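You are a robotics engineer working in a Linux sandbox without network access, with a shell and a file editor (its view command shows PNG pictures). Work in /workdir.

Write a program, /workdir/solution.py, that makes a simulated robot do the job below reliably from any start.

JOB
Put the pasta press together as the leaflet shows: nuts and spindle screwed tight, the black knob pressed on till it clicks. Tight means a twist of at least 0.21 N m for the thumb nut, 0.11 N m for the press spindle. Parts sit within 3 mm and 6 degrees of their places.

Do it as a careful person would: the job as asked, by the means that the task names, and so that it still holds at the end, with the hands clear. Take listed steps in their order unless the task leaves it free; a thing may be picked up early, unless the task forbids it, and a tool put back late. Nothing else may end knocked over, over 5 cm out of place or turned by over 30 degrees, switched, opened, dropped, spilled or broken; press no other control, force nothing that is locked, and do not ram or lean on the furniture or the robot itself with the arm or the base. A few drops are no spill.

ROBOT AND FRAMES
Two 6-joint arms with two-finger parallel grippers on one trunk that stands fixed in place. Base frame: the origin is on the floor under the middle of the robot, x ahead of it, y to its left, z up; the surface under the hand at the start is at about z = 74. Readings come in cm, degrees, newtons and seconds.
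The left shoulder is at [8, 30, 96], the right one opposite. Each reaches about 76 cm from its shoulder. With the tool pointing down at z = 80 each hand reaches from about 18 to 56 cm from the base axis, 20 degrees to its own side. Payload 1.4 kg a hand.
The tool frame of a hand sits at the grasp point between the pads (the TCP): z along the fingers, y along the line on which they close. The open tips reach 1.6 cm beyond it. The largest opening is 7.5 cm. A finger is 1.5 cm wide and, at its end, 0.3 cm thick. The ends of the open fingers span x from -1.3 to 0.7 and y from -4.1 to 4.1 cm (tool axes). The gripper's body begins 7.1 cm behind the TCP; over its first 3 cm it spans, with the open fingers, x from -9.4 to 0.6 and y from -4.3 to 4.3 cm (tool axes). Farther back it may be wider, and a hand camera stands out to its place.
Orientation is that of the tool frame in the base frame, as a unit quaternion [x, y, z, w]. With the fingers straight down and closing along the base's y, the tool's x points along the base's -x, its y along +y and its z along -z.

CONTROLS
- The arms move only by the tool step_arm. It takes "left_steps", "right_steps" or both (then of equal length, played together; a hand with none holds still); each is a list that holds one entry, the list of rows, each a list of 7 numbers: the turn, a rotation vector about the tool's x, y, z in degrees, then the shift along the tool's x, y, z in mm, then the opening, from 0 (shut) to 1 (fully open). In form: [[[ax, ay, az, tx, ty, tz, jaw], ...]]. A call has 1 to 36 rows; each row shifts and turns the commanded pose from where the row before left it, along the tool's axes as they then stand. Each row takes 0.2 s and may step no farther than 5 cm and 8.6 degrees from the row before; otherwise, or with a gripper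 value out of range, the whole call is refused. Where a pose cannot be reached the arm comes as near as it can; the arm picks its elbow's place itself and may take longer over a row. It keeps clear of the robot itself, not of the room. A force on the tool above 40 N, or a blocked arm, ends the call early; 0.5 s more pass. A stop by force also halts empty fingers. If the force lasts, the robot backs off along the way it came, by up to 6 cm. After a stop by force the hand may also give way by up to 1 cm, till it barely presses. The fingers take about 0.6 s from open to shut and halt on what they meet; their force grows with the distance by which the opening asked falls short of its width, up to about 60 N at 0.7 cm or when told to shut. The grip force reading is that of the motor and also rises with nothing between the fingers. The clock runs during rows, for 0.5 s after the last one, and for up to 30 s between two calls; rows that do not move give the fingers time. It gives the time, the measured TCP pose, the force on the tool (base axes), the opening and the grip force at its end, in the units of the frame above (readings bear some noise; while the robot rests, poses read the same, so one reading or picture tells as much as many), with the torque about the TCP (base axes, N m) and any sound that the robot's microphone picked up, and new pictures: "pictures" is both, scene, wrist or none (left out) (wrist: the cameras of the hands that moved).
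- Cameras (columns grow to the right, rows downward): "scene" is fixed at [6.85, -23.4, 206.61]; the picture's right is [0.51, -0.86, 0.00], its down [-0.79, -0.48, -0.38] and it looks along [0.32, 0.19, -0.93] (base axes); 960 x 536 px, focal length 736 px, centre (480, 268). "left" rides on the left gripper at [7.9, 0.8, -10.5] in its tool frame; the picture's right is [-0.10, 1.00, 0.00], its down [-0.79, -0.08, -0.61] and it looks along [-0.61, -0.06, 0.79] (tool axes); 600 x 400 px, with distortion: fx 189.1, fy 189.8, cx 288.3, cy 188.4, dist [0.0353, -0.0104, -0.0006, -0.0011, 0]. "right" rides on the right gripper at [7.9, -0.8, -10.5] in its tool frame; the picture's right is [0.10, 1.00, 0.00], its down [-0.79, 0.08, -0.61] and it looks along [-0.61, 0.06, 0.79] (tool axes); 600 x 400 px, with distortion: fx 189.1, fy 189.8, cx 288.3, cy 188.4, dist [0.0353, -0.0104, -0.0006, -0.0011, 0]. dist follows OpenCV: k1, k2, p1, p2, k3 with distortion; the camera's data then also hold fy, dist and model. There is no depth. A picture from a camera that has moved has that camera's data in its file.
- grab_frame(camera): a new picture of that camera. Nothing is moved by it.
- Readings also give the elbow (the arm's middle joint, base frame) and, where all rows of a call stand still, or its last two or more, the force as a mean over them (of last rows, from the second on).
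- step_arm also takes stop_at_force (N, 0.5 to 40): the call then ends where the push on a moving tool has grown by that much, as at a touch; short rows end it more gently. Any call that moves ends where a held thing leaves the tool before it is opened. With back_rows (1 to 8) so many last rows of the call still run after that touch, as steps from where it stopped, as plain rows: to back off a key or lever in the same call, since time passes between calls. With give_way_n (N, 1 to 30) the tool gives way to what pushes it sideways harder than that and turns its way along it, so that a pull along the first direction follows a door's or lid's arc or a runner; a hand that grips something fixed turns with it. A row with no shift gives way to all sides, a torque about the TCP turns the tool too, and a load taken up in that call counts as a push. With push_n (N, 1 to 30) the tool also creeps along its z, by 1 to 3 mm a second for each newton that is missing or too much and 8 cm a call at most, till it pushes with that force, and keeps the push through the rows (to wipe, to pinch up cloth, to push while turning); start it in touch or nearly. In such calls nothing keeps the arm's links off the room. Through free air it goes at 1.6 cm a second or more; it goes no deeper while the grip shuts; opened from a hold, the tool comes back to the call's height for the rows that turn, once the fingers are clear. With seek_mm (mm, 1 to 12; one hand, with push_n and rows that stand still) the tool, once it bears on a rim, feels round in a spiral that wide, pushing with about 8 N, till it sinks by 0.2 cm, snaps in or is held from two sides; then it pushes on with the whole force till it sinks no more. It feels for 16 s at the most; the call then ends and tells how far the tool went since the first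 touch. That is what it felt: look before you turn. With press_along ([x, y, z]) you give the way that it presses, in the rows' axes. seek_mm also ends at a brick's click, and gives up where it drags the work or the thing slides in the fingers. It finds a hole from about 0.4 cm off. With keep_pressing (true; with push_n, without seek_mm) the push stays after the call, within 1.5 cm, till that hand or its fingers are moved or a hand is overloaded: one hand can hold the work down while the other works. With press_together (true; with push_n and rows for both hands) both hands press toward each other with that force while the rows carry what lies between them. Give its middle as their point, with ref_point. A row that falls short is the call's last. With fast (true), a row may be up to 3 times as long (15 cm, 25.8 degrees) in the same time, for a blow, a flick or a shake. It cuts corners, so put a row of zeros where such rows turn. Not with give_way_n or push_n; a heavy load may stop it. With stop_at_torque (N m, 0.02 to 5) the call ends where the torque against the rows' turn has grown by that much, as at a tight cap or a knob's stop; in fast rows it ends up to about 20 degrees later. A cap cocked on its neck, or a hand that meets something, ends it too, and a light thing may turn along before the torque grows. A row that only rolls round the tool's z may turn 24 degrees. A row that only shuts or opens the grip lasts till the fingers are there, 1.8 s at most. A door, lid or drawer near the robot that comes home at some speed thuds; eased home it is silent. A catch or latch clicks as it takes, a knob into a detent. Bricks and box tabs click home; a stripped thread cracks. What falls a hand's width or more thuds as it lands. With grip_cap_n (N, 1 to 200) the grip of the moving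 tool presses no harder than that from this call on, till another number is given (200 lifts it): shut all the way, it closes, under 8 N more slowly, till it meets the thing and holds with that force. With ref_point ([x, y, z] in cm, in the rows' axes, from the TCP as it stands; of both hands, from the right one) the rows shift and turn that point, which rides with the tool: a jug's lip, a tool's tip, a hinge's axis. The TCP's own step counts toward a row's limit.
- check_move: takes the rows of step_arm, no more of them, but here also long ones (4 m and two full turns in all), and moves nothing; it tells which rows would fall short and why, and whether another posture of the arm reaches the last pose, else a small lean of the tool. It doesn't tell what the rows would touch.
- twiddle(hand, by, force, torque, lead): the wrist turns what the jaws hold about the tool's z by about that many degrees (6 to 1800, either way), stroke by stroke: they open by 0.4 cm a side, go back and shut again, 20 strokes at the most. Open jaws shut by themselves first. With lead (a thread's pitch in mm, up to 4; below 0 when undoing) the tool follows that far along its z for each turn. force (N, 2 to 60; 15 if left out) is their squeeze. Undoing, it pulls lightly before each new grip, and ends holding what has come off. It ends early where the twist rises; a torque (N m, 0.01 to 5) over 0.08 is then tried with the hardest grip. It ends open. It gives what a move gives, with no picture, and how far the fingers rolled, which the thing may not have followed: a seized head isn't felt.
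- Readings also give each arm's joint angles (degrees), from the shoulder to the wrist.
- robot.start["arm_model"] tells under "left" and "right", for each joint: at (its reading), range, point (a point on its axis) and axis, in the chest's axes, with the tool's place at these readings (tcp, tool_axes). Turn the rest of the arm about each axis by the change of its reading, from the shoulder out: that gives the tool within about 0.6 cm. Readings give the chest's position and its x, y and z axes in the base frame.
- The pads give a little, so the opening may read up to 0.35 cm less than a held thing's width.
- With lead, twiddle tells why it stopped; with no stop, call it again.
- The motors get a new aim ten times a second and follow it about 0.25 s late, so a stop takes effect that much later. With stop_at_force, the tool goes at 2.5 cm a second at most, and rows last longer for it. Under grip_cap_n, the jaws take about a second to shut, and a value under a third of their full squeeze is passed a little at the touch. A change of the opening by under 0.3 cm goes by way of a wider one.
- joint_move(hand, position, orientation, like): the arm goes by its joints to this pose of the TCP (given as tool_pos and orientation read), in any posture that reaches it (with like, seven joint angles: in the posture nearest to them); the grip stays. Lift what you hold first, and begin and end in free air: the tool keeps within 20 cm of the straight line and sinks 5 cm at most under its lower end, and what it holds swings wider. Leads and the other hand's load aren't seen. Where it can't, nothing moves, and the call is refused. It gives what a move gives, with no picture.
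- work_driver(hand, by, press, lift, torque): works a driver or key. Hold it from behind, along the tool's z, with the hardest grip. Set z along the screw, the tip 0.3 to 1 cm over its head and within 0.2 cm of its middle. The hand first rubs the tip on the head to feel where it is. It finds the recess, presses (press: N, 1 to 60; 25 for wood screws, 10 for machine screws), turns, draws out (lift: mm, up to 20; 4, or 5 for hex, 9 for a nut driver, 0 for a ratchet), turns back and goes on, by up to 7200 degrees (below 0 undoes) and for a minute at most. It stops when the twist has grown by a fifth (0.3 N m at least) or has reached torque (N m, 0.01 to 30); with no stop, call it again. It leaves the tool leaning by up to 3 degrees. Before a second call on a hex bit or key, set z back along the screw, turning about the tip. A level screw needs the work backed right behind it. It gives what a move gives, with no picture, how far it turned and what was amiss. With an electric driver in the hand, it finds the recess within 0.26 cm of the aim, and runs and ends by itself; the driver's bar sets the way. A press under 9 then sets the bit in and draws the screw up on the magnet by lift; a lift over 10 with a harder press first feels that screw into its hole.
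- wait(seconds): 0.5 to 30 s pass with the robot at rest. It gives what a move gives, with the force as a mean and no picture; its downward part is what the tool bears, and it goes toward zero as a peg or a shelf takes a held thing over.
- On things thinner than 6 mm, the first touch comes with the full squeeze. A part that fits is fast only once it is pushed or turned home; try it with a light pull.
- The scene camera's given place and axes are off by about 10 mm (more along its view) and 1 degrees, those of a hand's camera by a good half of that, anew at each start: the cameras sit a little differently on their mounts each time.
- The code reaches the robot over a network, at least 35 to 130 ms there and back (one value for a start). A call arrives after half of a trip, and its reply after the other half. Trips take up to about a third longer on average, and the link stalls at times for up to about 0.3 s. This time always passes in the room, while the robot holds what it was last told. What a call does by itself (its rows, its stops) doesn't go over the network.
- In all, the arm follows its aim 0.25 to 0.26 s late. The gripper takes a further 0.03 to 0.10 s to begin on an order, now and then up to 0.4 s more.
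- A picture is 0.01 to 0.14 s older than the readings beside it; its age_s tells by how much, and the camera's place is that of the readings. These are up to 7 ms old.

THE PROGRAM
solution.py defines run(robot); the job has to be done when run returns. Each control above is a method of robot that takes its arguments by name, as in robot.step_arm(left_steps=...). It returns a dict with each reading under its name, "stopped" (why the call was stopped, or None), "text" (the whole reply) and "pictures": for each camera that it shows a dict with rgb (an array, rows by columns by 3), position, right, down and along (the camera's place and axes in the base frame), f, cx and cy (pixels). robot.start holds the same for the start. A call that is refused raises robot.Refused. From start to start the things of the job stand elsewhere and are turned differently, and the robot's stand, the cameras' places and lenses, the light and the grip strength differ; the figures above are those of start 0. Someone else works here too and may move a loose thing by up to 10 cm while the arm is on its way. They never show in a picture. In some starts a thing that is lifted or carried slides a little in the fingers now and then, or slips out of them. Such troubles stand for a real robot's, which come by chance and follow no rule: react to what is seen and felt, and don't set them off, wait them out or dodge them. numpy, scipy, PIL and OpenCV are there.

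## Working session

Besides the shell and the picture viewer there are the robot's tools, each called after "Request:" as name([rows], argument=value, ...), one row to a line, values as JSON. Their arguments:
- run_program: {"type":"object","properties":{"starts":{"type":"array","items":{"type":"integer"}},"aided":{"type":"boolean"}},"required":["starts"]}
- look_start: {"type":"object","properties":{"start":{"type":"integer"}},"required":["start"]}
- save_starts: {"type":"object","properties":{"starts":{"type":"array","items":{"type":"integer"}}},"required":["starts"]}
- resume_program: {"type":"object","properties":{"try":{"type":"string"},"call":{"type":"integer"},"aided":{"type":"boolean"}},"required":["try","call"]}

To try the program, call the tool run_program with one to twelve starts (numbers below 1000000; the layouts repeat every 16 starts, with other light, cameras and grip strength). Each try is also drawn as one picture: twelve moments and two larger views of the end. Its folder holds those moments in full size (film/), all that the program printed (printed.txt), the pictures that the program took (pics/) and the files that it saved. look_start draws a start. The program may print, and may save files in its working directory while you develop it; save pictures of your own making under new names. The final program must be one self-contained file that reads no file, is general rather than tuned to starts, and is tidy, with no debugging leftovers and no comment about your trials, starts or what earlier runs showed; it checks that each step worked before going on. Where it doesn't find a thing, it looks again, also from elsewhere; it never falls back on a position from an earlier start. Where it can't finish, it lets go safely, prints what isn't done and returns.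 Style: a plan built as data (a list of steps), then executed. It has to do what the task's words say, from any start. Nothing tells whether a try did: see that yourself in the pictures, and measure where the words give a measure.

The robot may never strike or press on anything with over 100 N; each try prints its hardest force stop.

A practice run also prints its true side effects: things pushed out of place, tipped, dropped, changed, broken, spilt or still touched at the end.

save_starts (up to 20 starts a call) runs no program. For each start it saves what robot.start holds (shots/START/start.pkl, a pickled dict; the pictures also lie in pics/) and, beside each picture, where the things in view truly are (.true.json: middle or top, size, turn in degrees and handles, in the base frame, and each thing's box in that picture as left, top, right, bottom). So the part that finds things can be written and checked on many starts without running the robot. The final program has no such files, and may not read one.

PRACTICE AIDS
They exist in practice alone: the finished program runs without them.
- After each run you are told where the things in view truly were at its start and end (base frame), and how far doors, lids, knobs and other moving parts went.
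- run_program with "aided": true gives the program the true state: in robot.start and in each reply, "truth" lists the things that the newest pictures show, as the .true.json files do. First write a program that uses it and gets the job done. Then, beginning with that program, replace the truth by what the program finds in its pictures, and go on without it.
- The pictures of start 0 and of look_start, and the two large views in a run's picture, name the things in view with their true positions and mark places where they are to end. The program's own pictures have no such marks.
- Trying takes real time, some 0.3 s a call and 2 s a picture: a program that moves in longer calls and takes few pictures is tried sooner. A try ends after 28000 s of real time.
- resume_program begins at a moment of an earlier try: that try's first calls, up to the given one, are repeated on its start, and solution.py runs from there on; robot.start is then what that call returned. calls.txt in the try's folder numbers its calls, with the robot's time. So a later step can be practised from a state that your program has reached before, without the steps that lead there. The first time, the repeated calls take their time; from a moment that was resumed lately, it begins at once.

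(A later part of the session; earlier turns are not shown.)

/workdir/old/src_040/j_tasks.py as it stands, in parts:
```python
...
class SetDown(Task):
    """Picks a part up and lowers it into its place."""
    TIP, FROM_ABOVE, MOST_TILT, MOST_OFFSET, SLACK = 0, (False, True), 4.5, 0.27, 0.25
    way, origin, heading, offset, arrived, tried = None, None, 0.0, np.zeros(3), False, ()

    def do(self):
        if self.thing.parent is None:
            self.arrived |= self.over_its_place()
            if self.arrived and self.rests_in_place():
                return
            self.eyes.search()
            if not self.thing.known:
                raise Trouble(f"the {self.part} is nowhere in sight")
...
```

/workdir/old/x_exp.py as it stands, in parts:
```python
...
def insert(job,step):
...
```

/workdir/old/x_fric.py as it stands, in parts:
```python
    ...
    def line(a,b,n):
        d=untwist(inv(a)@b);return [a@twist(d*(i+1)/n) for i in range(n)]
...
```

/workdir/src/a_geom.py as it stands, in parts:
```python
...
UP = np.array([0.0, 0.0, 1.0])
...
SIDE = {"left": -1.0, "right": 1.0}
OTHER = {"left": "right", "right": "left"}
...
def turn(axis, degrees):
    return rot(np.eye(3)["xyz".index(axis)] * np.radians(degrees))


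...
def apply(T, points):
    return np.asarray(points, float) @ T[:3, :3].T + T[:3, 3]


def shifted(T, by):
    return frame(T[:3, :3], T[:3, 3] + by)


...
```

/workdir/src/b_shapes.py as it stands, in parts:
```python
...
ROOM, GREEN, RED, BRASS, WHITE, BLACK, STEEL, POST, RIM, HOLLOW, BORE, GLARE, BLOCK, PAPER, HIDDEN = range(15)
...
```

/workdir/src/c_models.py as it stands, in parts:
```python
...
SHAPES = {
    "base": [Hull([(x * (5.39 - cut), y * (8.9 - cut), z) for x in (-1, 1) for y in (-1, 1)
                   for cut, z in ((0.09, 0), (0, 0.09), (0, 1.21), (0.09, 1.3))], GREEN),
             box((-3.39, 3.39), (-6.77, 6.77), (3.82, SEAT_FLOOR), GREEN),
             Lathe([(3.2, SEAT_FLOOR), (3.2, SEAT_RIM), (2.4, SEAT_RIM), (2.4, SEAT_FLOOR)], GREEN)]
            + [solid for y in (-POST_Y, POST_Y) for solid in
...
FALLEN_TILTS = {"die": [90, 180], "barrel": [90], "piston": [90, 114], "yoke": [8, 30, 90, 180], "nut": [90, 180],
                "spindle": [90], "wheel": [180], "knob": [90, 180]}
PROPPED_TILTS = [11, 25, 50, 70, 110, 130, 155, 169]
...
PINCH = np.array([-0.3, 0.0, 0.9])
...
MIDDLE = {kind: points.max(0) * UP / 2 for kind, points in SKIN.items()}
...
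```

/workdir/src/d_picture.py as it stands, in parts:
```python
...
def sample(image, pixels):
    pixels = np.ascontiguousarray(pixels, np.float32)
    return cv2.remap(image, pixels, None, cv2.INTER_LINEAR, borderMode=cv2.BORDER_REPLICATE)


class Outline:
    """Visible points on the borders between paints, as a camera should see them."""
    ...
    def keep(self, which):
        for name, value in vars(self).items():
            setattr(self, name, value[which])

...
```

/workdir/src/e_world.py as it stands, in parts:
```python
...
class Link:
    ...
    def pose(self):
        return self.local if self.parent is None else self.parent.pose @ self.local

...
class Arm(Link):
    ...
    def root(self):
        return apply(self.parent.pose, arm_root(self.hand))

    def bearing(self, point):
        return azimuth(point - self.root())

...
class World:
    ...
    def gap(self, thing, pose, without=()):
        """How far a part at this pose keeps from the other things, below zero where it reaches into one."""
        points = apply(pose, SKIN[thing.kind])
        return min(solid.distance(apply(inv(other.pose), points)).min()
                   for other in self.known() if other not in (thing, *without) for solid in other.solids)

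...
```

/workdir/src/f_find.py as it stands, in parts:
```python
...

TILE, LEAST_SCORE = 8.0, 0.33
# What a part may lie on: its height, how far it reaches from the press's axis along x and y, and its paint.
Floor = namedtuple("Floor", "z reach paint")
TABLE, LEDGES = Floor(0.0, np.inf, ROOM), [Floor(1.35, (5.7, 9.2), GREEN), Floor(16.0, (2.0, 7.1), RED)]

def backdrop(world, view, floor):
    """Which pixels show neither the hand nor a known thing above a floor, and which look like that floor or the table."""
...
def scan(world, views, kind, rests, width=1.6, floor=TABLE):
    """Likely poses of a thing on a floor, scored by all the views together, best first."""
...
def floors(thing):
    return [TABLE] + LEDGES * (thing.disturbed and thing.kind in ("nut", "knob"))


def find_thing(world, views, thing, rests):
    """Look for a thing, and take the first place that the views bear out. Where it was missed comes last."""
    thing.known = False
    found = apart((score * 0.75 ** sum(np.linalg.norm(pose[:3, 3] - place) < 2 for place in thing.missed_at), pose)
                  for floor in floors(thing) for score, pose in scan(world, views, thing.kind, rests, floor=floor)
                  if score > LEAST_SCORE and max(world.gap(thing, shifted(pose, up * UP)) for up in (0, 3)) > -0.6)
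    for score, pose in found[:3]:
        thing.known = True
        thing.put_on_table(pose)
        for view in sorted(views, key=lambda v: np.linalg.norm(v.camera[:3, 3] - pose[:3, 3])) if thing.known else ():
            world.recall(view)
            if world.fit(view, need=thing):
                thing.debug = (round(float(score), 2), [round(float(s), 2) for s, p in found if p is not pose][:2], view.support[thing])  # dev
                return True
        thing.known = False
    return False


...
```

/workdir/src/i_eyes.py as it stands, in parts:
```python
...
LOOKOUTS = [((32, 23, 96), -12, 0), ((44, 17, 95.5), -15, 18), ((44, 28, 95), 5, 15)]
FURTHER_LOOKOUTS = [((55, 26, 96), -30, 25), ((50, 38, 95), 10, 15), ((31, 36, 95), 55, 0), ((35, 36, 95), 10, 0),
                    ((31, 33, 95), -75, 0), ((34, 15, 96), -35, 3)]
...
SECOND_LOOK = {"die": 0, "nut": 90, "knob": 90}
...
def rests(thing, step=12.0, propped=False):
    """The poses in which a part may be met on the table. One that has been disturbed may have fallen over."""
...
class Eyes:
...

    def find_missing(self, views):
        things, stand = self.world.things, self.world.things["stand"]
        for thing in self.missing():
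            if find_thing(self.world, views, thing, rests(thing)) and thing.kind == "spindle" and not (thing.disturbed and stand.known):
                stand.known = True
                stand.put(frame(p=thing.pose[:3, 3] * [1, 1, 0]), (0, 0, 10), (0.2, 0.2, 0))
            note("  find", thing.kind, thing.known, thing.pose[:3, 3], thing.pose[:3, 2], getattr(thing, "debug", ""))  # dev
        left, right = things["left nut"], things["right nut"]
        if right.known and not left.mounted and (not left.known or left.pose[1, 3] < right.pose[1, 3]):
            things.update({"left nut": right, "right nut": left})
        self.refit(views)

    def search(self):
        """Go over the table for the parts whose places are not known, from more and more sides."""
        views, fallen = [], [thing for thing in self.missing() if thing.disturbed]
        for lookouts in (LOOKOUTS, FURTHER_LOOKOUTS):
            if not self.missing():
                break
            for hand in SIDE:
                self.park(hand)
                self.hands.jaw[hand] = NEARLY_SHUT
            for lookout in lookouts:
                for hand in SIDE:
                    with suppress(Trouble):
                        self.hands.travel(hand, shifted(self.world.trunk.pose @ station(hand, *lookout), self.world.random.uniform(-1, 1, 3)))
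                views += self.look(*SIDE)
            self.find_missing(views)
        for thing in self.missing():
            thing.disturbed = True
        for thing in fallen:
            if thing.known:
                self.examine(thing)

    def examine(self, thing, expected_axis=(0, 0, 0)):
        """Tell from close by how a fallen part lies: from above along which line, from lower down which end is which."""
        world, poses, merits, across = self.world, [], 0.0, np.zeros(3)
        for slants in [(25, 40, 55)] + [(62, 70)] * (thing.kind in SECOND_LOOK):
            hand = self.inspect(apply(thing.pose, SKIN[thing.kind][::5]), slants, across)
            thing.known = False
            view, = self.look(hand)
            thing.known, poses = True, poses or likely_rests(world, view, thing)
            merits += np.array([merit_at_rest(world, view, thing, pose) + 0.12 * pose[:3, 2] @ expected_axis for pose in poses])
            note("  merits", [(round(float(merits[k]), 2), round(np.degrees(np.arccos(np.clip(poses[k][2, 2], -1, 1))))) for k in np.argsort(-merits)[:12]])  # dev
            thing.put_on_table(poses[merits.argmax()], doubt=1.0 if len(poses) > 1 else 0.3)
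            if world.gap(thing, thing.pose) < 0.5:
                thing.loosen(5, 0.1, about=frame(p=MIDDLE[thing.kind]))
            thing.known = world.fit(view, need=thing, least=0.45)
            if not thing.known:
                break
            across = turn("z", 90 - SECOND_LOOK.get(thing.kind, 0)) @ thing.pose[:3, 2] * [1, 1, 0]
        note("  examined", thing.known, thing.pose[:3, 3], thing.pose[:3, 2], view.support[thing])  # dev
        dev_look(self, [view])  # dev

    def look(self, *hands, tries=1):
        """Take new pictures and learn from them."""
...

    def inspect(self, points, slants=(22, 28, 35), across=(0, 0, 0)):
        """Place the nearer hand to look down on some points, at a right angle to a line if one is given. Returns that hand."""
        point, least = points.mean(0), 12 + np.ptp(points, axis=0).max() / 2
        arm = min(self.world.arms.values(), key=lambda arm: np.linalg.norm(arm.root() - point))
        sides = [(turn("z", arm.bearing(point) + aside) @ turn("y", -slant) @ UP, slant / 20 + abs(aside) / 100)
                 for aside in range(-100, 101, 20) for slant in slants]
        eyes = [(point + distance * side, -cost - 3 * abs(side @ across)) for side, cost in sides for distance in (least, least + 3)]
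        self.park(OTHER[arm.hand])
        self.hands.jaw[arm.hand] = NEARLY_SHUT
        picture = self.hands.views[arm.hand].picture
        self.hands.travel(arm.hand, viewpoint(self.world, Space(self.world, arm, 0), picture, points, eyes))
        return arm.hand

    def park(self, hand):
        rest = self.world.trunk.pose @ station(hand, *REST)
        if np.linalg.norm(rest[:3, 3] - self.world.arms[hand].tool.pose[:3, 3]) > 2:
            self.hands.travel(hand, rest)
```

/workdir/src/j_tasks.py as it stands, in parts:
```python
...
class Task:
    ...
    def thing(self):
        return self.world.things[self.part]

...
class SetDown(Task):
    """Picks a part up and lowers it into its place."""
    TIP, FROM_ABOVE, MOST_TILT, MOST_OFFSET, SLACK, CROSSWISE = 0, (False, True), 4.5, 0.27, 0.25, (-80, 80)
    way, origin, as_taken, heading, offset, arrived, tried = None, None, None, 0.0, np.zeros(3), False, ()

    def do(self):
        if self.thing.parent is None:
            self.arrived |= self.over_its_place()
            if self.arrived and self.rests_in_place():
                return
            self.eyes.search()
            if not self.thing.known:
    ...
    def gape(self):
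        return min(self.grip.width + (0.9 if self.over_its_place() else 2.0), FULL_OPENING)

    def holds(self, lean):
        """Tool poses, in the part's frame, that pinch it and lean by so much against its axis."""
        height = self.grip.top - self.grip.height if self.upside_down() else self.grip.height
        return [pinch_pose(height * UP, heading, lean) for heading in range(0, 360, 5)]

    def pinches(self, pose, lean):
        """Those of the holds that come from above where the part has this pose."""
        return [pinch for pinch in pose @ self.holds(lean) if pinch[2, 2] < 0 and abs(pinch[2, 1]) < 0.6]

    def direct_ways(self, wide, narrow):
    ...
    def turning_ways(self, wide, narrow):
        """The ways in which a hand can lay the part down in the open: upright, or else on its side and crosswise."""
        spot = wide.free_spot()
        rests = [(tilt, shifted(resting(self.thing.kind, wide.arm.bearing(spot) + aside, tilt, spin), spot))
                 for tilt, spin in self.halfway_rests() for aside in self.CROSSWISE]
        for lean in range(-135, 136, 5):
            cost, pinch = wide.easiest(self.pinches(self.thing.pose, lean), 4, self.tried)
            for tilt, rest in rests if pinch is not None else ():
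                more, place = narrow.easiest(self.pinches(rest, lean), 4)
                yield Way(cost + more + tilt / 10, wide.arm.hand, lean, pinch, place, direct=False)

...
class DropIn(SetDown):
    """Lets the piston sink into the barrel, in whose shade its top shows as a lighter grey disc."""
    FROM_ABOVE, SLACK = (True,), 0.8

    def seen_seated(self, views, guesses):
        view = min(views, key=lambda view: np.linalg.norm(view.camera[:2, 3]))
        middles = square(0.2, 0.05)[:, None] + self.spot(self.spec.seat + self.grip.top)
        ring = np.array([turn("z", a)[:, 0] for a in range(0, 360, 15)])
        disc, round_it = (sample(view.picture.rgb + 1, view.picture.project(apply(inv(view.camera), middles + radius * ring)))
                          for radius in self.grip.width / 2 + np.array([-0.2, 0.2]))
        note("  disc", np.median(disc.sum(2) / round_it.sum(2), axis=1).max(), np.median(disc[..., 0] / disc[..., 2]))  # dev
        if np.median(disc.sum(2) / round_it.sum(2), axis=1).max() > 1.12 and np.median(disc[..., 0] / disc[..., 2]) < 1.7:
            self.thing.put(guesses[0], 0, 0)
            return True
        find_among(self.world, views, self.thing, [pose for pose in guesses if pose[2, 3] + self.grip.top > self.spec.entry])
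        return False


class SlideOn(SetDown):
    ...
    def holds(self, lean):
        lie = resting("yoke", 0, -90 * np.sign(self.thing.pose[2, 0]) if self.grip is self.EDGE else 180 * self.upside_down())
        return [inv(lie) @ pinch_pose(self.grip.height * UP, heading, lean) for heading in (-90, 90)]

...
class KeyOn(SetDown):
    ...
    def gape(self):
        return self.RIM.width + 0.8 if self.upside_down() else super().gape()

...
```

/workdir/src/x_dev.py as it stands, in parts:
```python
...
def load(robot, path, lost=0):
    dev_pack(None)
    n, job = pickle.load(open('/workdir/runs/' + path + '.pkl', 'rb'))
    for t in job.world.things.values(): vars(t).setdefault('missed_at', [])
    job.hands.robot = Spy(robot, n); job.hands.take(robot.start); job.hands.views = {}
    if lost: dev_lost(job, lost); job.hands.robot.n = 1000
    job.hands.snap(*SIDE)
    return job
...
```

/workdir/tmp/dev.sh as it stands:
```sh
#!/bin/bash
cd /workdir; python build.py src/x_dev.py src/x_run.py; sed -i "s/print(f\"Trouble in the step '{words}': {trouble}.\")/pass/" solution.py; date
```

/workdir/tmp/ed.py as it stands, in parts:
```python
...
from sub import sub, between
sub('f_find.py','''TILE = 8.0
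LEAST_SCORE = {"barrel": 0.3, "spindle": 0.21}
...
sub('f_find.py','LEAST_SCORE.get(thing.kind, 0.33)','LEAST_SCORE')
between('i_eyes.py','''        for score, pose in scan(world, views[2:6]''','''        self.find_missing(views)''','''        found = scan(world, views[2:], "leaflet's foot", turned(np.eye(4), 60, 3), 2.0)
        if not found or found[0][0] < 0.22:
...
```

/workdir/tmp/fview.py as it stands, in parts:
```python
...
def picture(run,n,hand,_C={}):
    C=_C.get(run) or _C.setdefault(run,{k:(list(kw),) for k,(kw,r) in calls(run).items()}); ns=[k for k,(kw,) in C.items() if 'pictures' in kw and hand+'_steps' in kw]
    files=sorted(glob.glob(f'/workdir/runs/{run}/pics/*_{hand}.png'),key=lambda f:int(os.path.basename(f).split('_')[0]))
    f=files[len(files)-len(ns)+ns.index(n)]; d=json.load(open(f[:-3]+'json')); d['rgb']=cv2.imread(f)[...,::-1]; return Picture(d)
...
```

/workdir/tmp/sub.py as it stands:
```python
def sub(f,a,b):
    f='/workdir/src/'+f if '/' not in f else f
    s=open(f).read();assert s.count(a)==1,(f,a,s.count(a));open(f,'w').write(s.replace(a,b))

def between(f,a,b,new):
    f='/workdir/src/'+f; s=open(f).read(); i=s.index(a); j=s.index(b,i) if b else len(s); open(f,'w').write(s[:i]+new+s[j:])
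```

```bash
cd /workdir && cat > tmp/sb2.py <<'EOF'
exec(open('/workdir/tmp/off.py').read())
def contrast(sights,kind,pose):
    tot=np.zeros(3)
    for view,free,_ in sights:
        o=Outline(view.picture,view.camera,[(SHAPES[kind],pose)],[0]); o.keep(o.outer==ROOM)
        if len(o.body)<12: continue
        px=o.pixel[None]; f=sample(free,px-2*o.normal)*sample(free,px+3*o.normal); L=view.picture.steely
        c=sample(L,px-2*o.normal)-sample(L,px+2.5*o.normal)
        tot+=[(c*f).mean(),f.mean(),(sample(L,px-2*o.normal)*f).mean()]
    return tot[0]/(tot[1]+.3),tot[1]
for f in sorted(glob.glob('/tmp/sb_*.pkl'))[int(sys.argv[1])::2]:
    w,V,kind,p,tilt,yaw=pickle.load(open(f,'rb')); t=w.things[kind]; t0=time.time()
    for v in V: v.picture.score=v.picture.score.astype(np.float32)
    sights=[(v,*backdrop(w,v,TABLE)) for v in V]
    found=[(s,P) for s,P in scan(w,V,kind,rests(t)) if max(w.gap(t,shifted(P,u*UP)) for u in (0,3))>-.6]
    d=lambda P:np.linalg.norm((apply(P,MIDDLE[kind])-p)[:2])
    good=[(s,P) for s,P in found if d(P)<3][:1]; bad=[(s,P) for s,P in found if d(P)>7][:3]
    show=lambda L:' '.join('%.2f/%.2f'%(s,contrast(sights,kind,P)[0]) for s,P in L)
    print(f[8:-4],kind,p[:2],'good',show(good),'| bad',show(bad),'%.0fs'%(time.time()-t0),flush=True)
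EOF
export OMP_NUM_THREADS=1; (timeout 550 python tmp/sb2.py 0 > tmp/r1.txt 2>&1 & timeout 550 python tmp/sb2.py 1 > tmp/r2.txt 2>&1; wait); sort tmp/r1.txt tmp/r2.txt | cut -c1-130
```

```text
032_start12_1089 spindle [-12.9 -20.3] good 0.52/0.22 | bad 0.37/0.04 0.37/0.26 0.35/-0.03 20s
032_start12_78 barrel [-17.1  31.8] good 0.58/0.19 | bad 0.33/0.06 0.32/0.05 0.32/-0.03 18s
032_start1_69 barrel [-15.5  27.8] good 0.58/0.16 | bad 0.35/0.05 0.33/0.07 0.31/-0.04 22s
032_start1_777 spindle [-17.3  -9.2] good 0.55/0.25 | bad 0.35/-0.06 0.31/0.08 0.30/0.01 22s
032_start1_793 spindle [-20.7  -4.6] good 0.59/0.28 | bad 0.47/0.22 0.36/0.07 0.35/-0.05 24s
032_start2_69 barrel [-16.2  26.8] good 0.62/0.20 | bad 0.52/0.40 0.32/0.15 0.32/-0.06 19s
032_start5_629 spindle [-13.2 -18.7] good 0.54/0.26 | bad 0.40/0.16 0.38/0.05 0.37/0.07 26s
032_start5_69 barrel [-14.9  30.1] good 0.58/0.18 | bad 0.43/0.06 0.33/0.07 0.31/-0.03 25s
036_start4_66 barrel [-3.4 35.3] good 0.66/0.13 | bad 0.34/0.05 0.29/0.00 0.28/0.06 25s
039_start11_76 barrel [ 22.2 -16.6] good 0.45/0.25 | bad 0.34/0.02 0.33/0.08 0.33/0.01 28s
039_start12_190 spindle [-30.1 -45. ] good  | bad 0.37/-0.03 0.36/-0.04 0.35/-0.02 24s
039_start17_102 barrel [-13.6  26.9] good 0.58/0.19 | bad 0.35/0.06 0.31/0.06 0.31/0.09 26s
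039_start17_75 barrel [-10.2  32.7] good 0.58/0.12 | bad 0.32/0.09 0.31/0.07 0.31/0.07 25s
039_start20_170 spindle [  9.2 -25.1] good 0.54/0.33 | bad 0.43/0.24 0.32/0.03 0.31/0.05 24s
039_start2_203 spindle [  0.9 -24.8] good 0.60/0.29 | bad 0.36/-0.04 0.35/0.03 0.34/0.15 29s
039_start6_258 spindle [  6.9 -11.1] good 0.53/0.27 | bad 0.39/0.16 0.34/0.01 0.32/0.02 26s
039_start6_370 spindle [-20.    2.3] good 0.55/0.21 | bad 0.34/-0.03 0.33/0.00 0.33/0.01 27s
039_start8_65 barrel [ 6.9 13.6] good 0.56/0.25 | bad 0.32/0.06 0.30/0.03 0.29/0.01 28s
042_start10_568 spindle [ -5.6 -17.3] good 0.55/0.30 | bad 0.36/0.12 0.35/0.06 0.34/0.06 26s
042_start12_297 spindle [ -8.2 -12.7] good 0.60/0.28 | bad 0.35/-0.05 0.31/-0.00 0.28/0.09 30s
042_start14_294 spindle [ -2.3 -15.5] good 0.51/0.26 | bad 0.34/-0.06 0.34/0.05 0.32/0.02 25s
042_start2_407 spindle [  6.4 -11.1] good 0.47/0.29 | bad 0.36/-0.04 0.33/-0.06 0.33/-0.03 24s
042_start3_353 spindle [15.3 -5.7] good  | bad 0.37/0.03 0.35/0.03 0.33/0.06 18s
042_start3_366 spindle [15.3 -5.7] good  | bad 0.34/0.06 0.33/0.03 0.32/0.04 20s
042_start9_66 barrel [ 3.9 10.3] good 0.32/0.15 | bad 0.35/0.07 0.34/0.08 0.32/-0.10 24s
```

```bash
cd /workdir && python - <<'EOF'
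import sys; sys.path.insert(0,'tmp')
from sub import sub, between
sub('c_models.py','"knob": [90, 180]}','"knob": [90, 135, 180]}')
# inspect: more fallbacks
between('i_eyes.py','    def inspect(','        self.park(OTHER[arm.hand])','''    def inspect(self, points, slant=22, across=(0, 0, 0)):
        """Place the nearer hand to look on some points, at about a slant and at a right angle to a line. Returns that hand."""
        point, least = points.mean(0), 12 + np.ptp(points, axis=0).max() / 2
        arm = min(self.world.arms.values(), key=lambda arm: np.linalg.norm(arm.root() - point))
        sides = [(turn("z", arm.bearing(point) + aside) @ turn("y", -angle) @ UP, abs(angle - slant) / 20 + abs(aside) / 100)
                 for aside in range(-100, 101, 20) for angle in (22, 28, 35, 48, 62, 70)]
        eyes = [(point + (least + more) * side, -cost - (more / 10) ** 3 - 3 * abs(side @ across))
                for side, cost in sides for more in (0, 3, 10)]
''')
sub('i_eyes.py','for slants in [(25, 40, 55)] + [(62, 70)] * (thing.kind in SECOND_LOOK):','for slant in [25] + [64] * (thing.kind in SECOND_LOOK):')
sub('i_eyes.py','[::5]), slants, across)','[::5]), slant, across)')
# weak finds only after all lookouts
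sub('f_find.py','TILE, LEAST_SCORE = 8.0, 0.33','TILE, LEAST_SCORE, SURE_SCORE = 8.0, 0.33, 0.41')
sub('f_find.py','def find_thing(world, views, thing, rests):','def find_thing(world, views, thing, rests, least):')
sub('f_find.py','if score > LEAST_SCORE and','if score > least and')
sub('i_eyes.py','def find_missing(self, views):','def find_missing(self, views, least=LEAST_SCORE):')
sub('i_eyes.py','''            if find_thing(self.world, views, thing, rests(thing)) and thing.kind == "spindle" and not (thing.disturbed and stand.known):
''','''            found = find_thing(self.world, views, thing, rests(thing), least)
            if found and thing.kind == "spindle" and not (thing.disturbed and stand.known):
''')
sub('i_eyes.py','for lookouts in (LOOKOUTS, FURTHER_LOOKOUTS):','for lookouts, least in ((LOOKOUTS, SURE_SCORE), (FURTHER_LOOKOUTS, LEAST_SCORE)):')
sub('i_eyes.py','''                views += self.look(*SIDE)
            self.find_missing(views)''','''                views += self.look(*SIDE)
            self.find_missing(views, least)''')
# ledges by kind
sub('f_find.py','TABLE, LEDGES = Floor(0.0, np.inf, ROOM), [Floor(1.35, (5.7, 9.2), GREEN), Floor(16.0, (2.0, 7.1), RED)]',
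'''TABLE, PLATE = Floor(0.0, np.inf, ROOM), Floor(1.35, (5.7, 9.2), GREEN)
YOKE_TOP, WHEEL_TOP = Floor(16.0, (2.0, 7.1), RED), Floor(19.85, (4.0, 4.0), RED)
LEDGES = {"nut": [PLATE, YOKE_TOP], "knob": [PLATE, YOKE_TOP, WHEEL_TOP]}''')
sub('f_find.py','LEDGES * (thing.disturbed and thing.kind in ("nut", "knob"))','LEDGES.get(thing.kind, []) * thing.disturbed')
# fingertips clear of the table
sub('j_tasks.py','''        """Those of the holds that come from above where the part has this pose."""
        return [pinch for pinch in pose @ self.holds(lean) if pinch[2, 2] < 0 and abs(pinch[2, 1]) < 0.6]
''','''        """Those of the holds that come from above, with both tips clear of the table, where the part has this pose."""
        return [pinch for pinch in pose @ self.holds(lean)
                if pinch[2, 2] < 0 and abs(pinch[2, 1]) < min((apply(pinch, PINCH)[2] - 0.6) / (self.gape() / 2 + 0.3), 0.6)]
''')
sub('j_tasks.py','''    TIP, FROM_ABOVE, MOST_TILT, MOST_OFFSET, SLACK, CROSSWISE = 0, (False, True), 4.5, 0.27, 0.25, (-80, 80)
''','''    TIP, FROM_ABOVE, MOST_TILT, MOST_OFFSET, SLACK = 0, (False, True), 4.5, 0.27, 0.25
    TURNING_LEANS, CROSSWISE = range(-135, 136, 5), (-80, 80)
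''')
sub('j_tasks.py','for lean in range(-135, 136, 5):','for lean in self.TURNING_LEANS:')
sub('j_tasks.py','    FROM_ABOVE, SLACK = (True,), 0.8\n','    FROM_ABOVE, SLACK, TURNING_LEANS = (True,), 0.8, range(-70, 121, 5)\n')
EOF
tmp/dev.sh; cat tmp/fallen.py | tail -22
```

```text
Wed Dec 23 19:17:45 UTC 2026
ARG=sys.argv[1:]; sys.argv=sys.argv[:2]+sys.argv[4:]
__name__='x'; exec(open('/workdir/tmp/fake.py').read())
def examine(self,t):
    tilt=np.degrees(np.arccos(t.pose[2,2])); tilt=min([0]+FALLEN_TILTS.get(t.kind,[]),key=lambda a:abs(a-tilt))
    t.put(shifted(resting(t.kind,azimuth(t.pose[:3,2]),tilt),apply(t.pose,MIDDLE[t.kind])*[1,1,0]),0,0)
Eyes.examine=examine
msgs=[]; m.print=lambda s:msgs.append(s.split(': ')[-1][-22:])
rng=np.random.default_rng(int(ARG[2]))
for S in map(int,ARG[0].split(',')):
    f,e=make(S)
    for i,step in list(enumerate(PLAN))[1:]:
        kind=e.world.things[step.part].kind if step.part else None
        if issubclass(step.task,SetDown) and kind in FALLEN_TILTS and (ARG[1]=='all' or kind in ARG[1]):
            e2=copy.deepcopy(e); t=e2.world.things[step.part]; t0=time.time()
            pts=Space(e2.world,e2.world.arms['left'],0,[t]).points
            while True:
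                p=t.pose[:3,3]*[1,1,0]+np.r_[rng.uniform(-1,1,2)*(9 if kind=='spindle' else 5),0]; az=rng.uniform(-180,180); tilt=rng.choice(FALLEN_TILTS[kind])
                P=shifted(resting(kind,az,tilt),p)
                if cdist(apply(P,SKIN[kind]),pts).min()>1.0: break
            t.put(P,0,0); msgs.clear(); task=step.task(e2,step); ok=accomplish(task,step.words)
            print(S,kind,p[:2].round(),round(az),tilt,'OK' if ok else 'FAIL',task.way and (task.way.hand[0],task.way.lean),round(time.time()-t0),msgs[:4],flush=True)
        accomplish(step.task(e,step),step.words)
```

```bash
cd /workdir && ls && ls tmp src old && wc -l src/*.py && cat tmp/dev.sh && cat tmp/fallen.py
```

```text
build.py
old
pics
runs
shots
solution.py
src
start0
tmp
old:
i_job.py
solution_040.py
src_029
src_033
src_040
x_collect.py
x_dev.py
x_exp.py
x_fric.py
x_grip.py
x_run.py

src:
a_geom.py
b_shapes.py
c_models.py
d_picture.py
e_world.py
f_find.py
g_plan.py
h_hands.py
header.txt
i_eyes.py
j_tasks.py
k_run.py
x_dev.py
x_run.py

tmp:
G.py
a.png
b_032_start1_786.pkl
b_032_start1_802.pkl
b_032_start5_638.pkl
b_032_start5_661.pkl
b_036_start4_75.pkl
b_039_start17_111.pkl
b_039_start17_84.pkl
b_039_start20_179.pkl
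b_039_start20_200.pkl
b_039_start2_212.pkl
b_039_start6_267.pkl
b_039_start6_292.pkl
b_039_start6_379.pkl
b_039_start8_105.pkl
b_039_start8_74.pkl
b_039_start8_89.pkl
ba.pkl
ba.py
barend.py
bench.py
bench2.py
bench3.py
bench_1.txt
bench_2.txt
bench_3.txt
bench_old.txt
body.py
calls.pkl
cmd.py
cmd2.py
collect.py
cov.py
cov2.py
crop.py
d73.py
dbg.py
dev.py
dev.sh
dieall.py
dietop.py
dr.py
e66.py
ed.py
ev.sh
ex2.py
ex3.py
exl.py
f0.txt
f1.txt
f2.txt
fake.py
fallen.py
fallen2.py
ffit.py
fing.pkl
fk.out
fk.sh
fview.py
jj.py
k1.py
k2.py
k3.py
k4.py
leaf.png
ledge.py
lf.py
lg.sh
limb.py
log.txt
ly.py
m0.png
m1.png
m2.png
m2.py
m3.png
m3.py
mo.py
mont.py
o0.txt
o1
o1.txt
o2
off.py
p66.pkl
p66.py
path.py
plate.py
post.py
q0.jpg
q1.jpg
q2.jpg
q3.jpg
q4.jpg
q5.jpg
r1.txt
r2.txt
resid.py
rp.py
sb.py
sb2.py
slide.py
slips.py
sub.py
t1.py
t10.py
t11.py
t12.py
t13.py
t14.py
t15.py
t2.py
t20.py
t21.py
t3.py
t4.py
t5.py
t6.py
t7.py
t8.py
t9.py
tr.py
wf.py
   123 src/a_geom.py
   129 src/b_shapes.py
    82 src/c_models.py
   142 src/d_picture.py
   257 src/e_world.py
   206 src/f_find.py
   151 src/g_plan.py
   152 src/h_hands.py
   182 src/i_eyes.py
   588 src/j_tasks.py
    56 src/k_run.py
   112 src/x_dev.py
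     5 src/x_run.py
  2185 total
#!/bin/bash
cd /workdir; python build.py src/x_dev.py src/x_run.py; sed -i "s/print(f\"Trouble in the step '{words}': {trouble}.\")/pass/" solution.py; date
import sys,copy
ARG=sys.argv[1:]; sys.argv=sys.argv[:2]+sys.argv[4:]
__name__='x'; exec(open('/workdir/tmp/fake.py').read())
def examine(self,t):
    tilt=np.degrees(np.arccos(t.pose[2,2])); tilt=min([0]+FALLEN_TILTS.get(t.kind,[]),key=lambda a:abs(a-tilt))
    t.put(shifted(resting(t.kind,azimuth(t.pose[:3,2]),tilt),apply(t.pose,MIDDLE[t.kind])*[1,1,0]),0,0)
Eyes.examine=examine
msgs=[]; m.print=lambda s:msgs.append(s.split(': ')[-1][-22:])
rng=np.random.default_rng(int(ARG[2]))
for S in map(int,ARG[0].split(',')):
    f,e=make(S)
    for i,step in list(enumerate(PLAN))[1:]:
        kind=e.world.things[step.part].kind if step.part else None
        if issubclass(step.task,SetDown) and kind in FALLEN_TILTS and (ARG[1]=='all' or kind in ARG[1]):
            e2=copy.deepcopy(e); t=e2.world.things[step.part]; t0=time.time()
            pts=Space(e2.world,e2.world.arms['left'],0,[t]).points
            while True:
                p=t.pose[:3,3]*[1,1,0]+np.r_[rng.uniform(-1,1,2)*(9 if kind=='spindle' else 5),0]; az=rng.uniform(-180,180); tilt=rng.choice(FALLEN_TILTS[kind])
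                P=shifted(resting(kind,az,tilt),p)
                if cdist(apply(P,SKIN[kind]),pts).min()>1.0: break
            t.put(P,0,0); msgs.clear(); task=step.task(e2,step); ok=accomplish(task,step.words)
            print(S,kind,p[:2].round(),round(az),tilt,'OK' if ok else 'FAIL',task.way and (task.way.hand[0],task.way.lean),round(time.time()-t0),msgs[:4],flush=True)
        accomplish(step.task(e,step),step.words)
```

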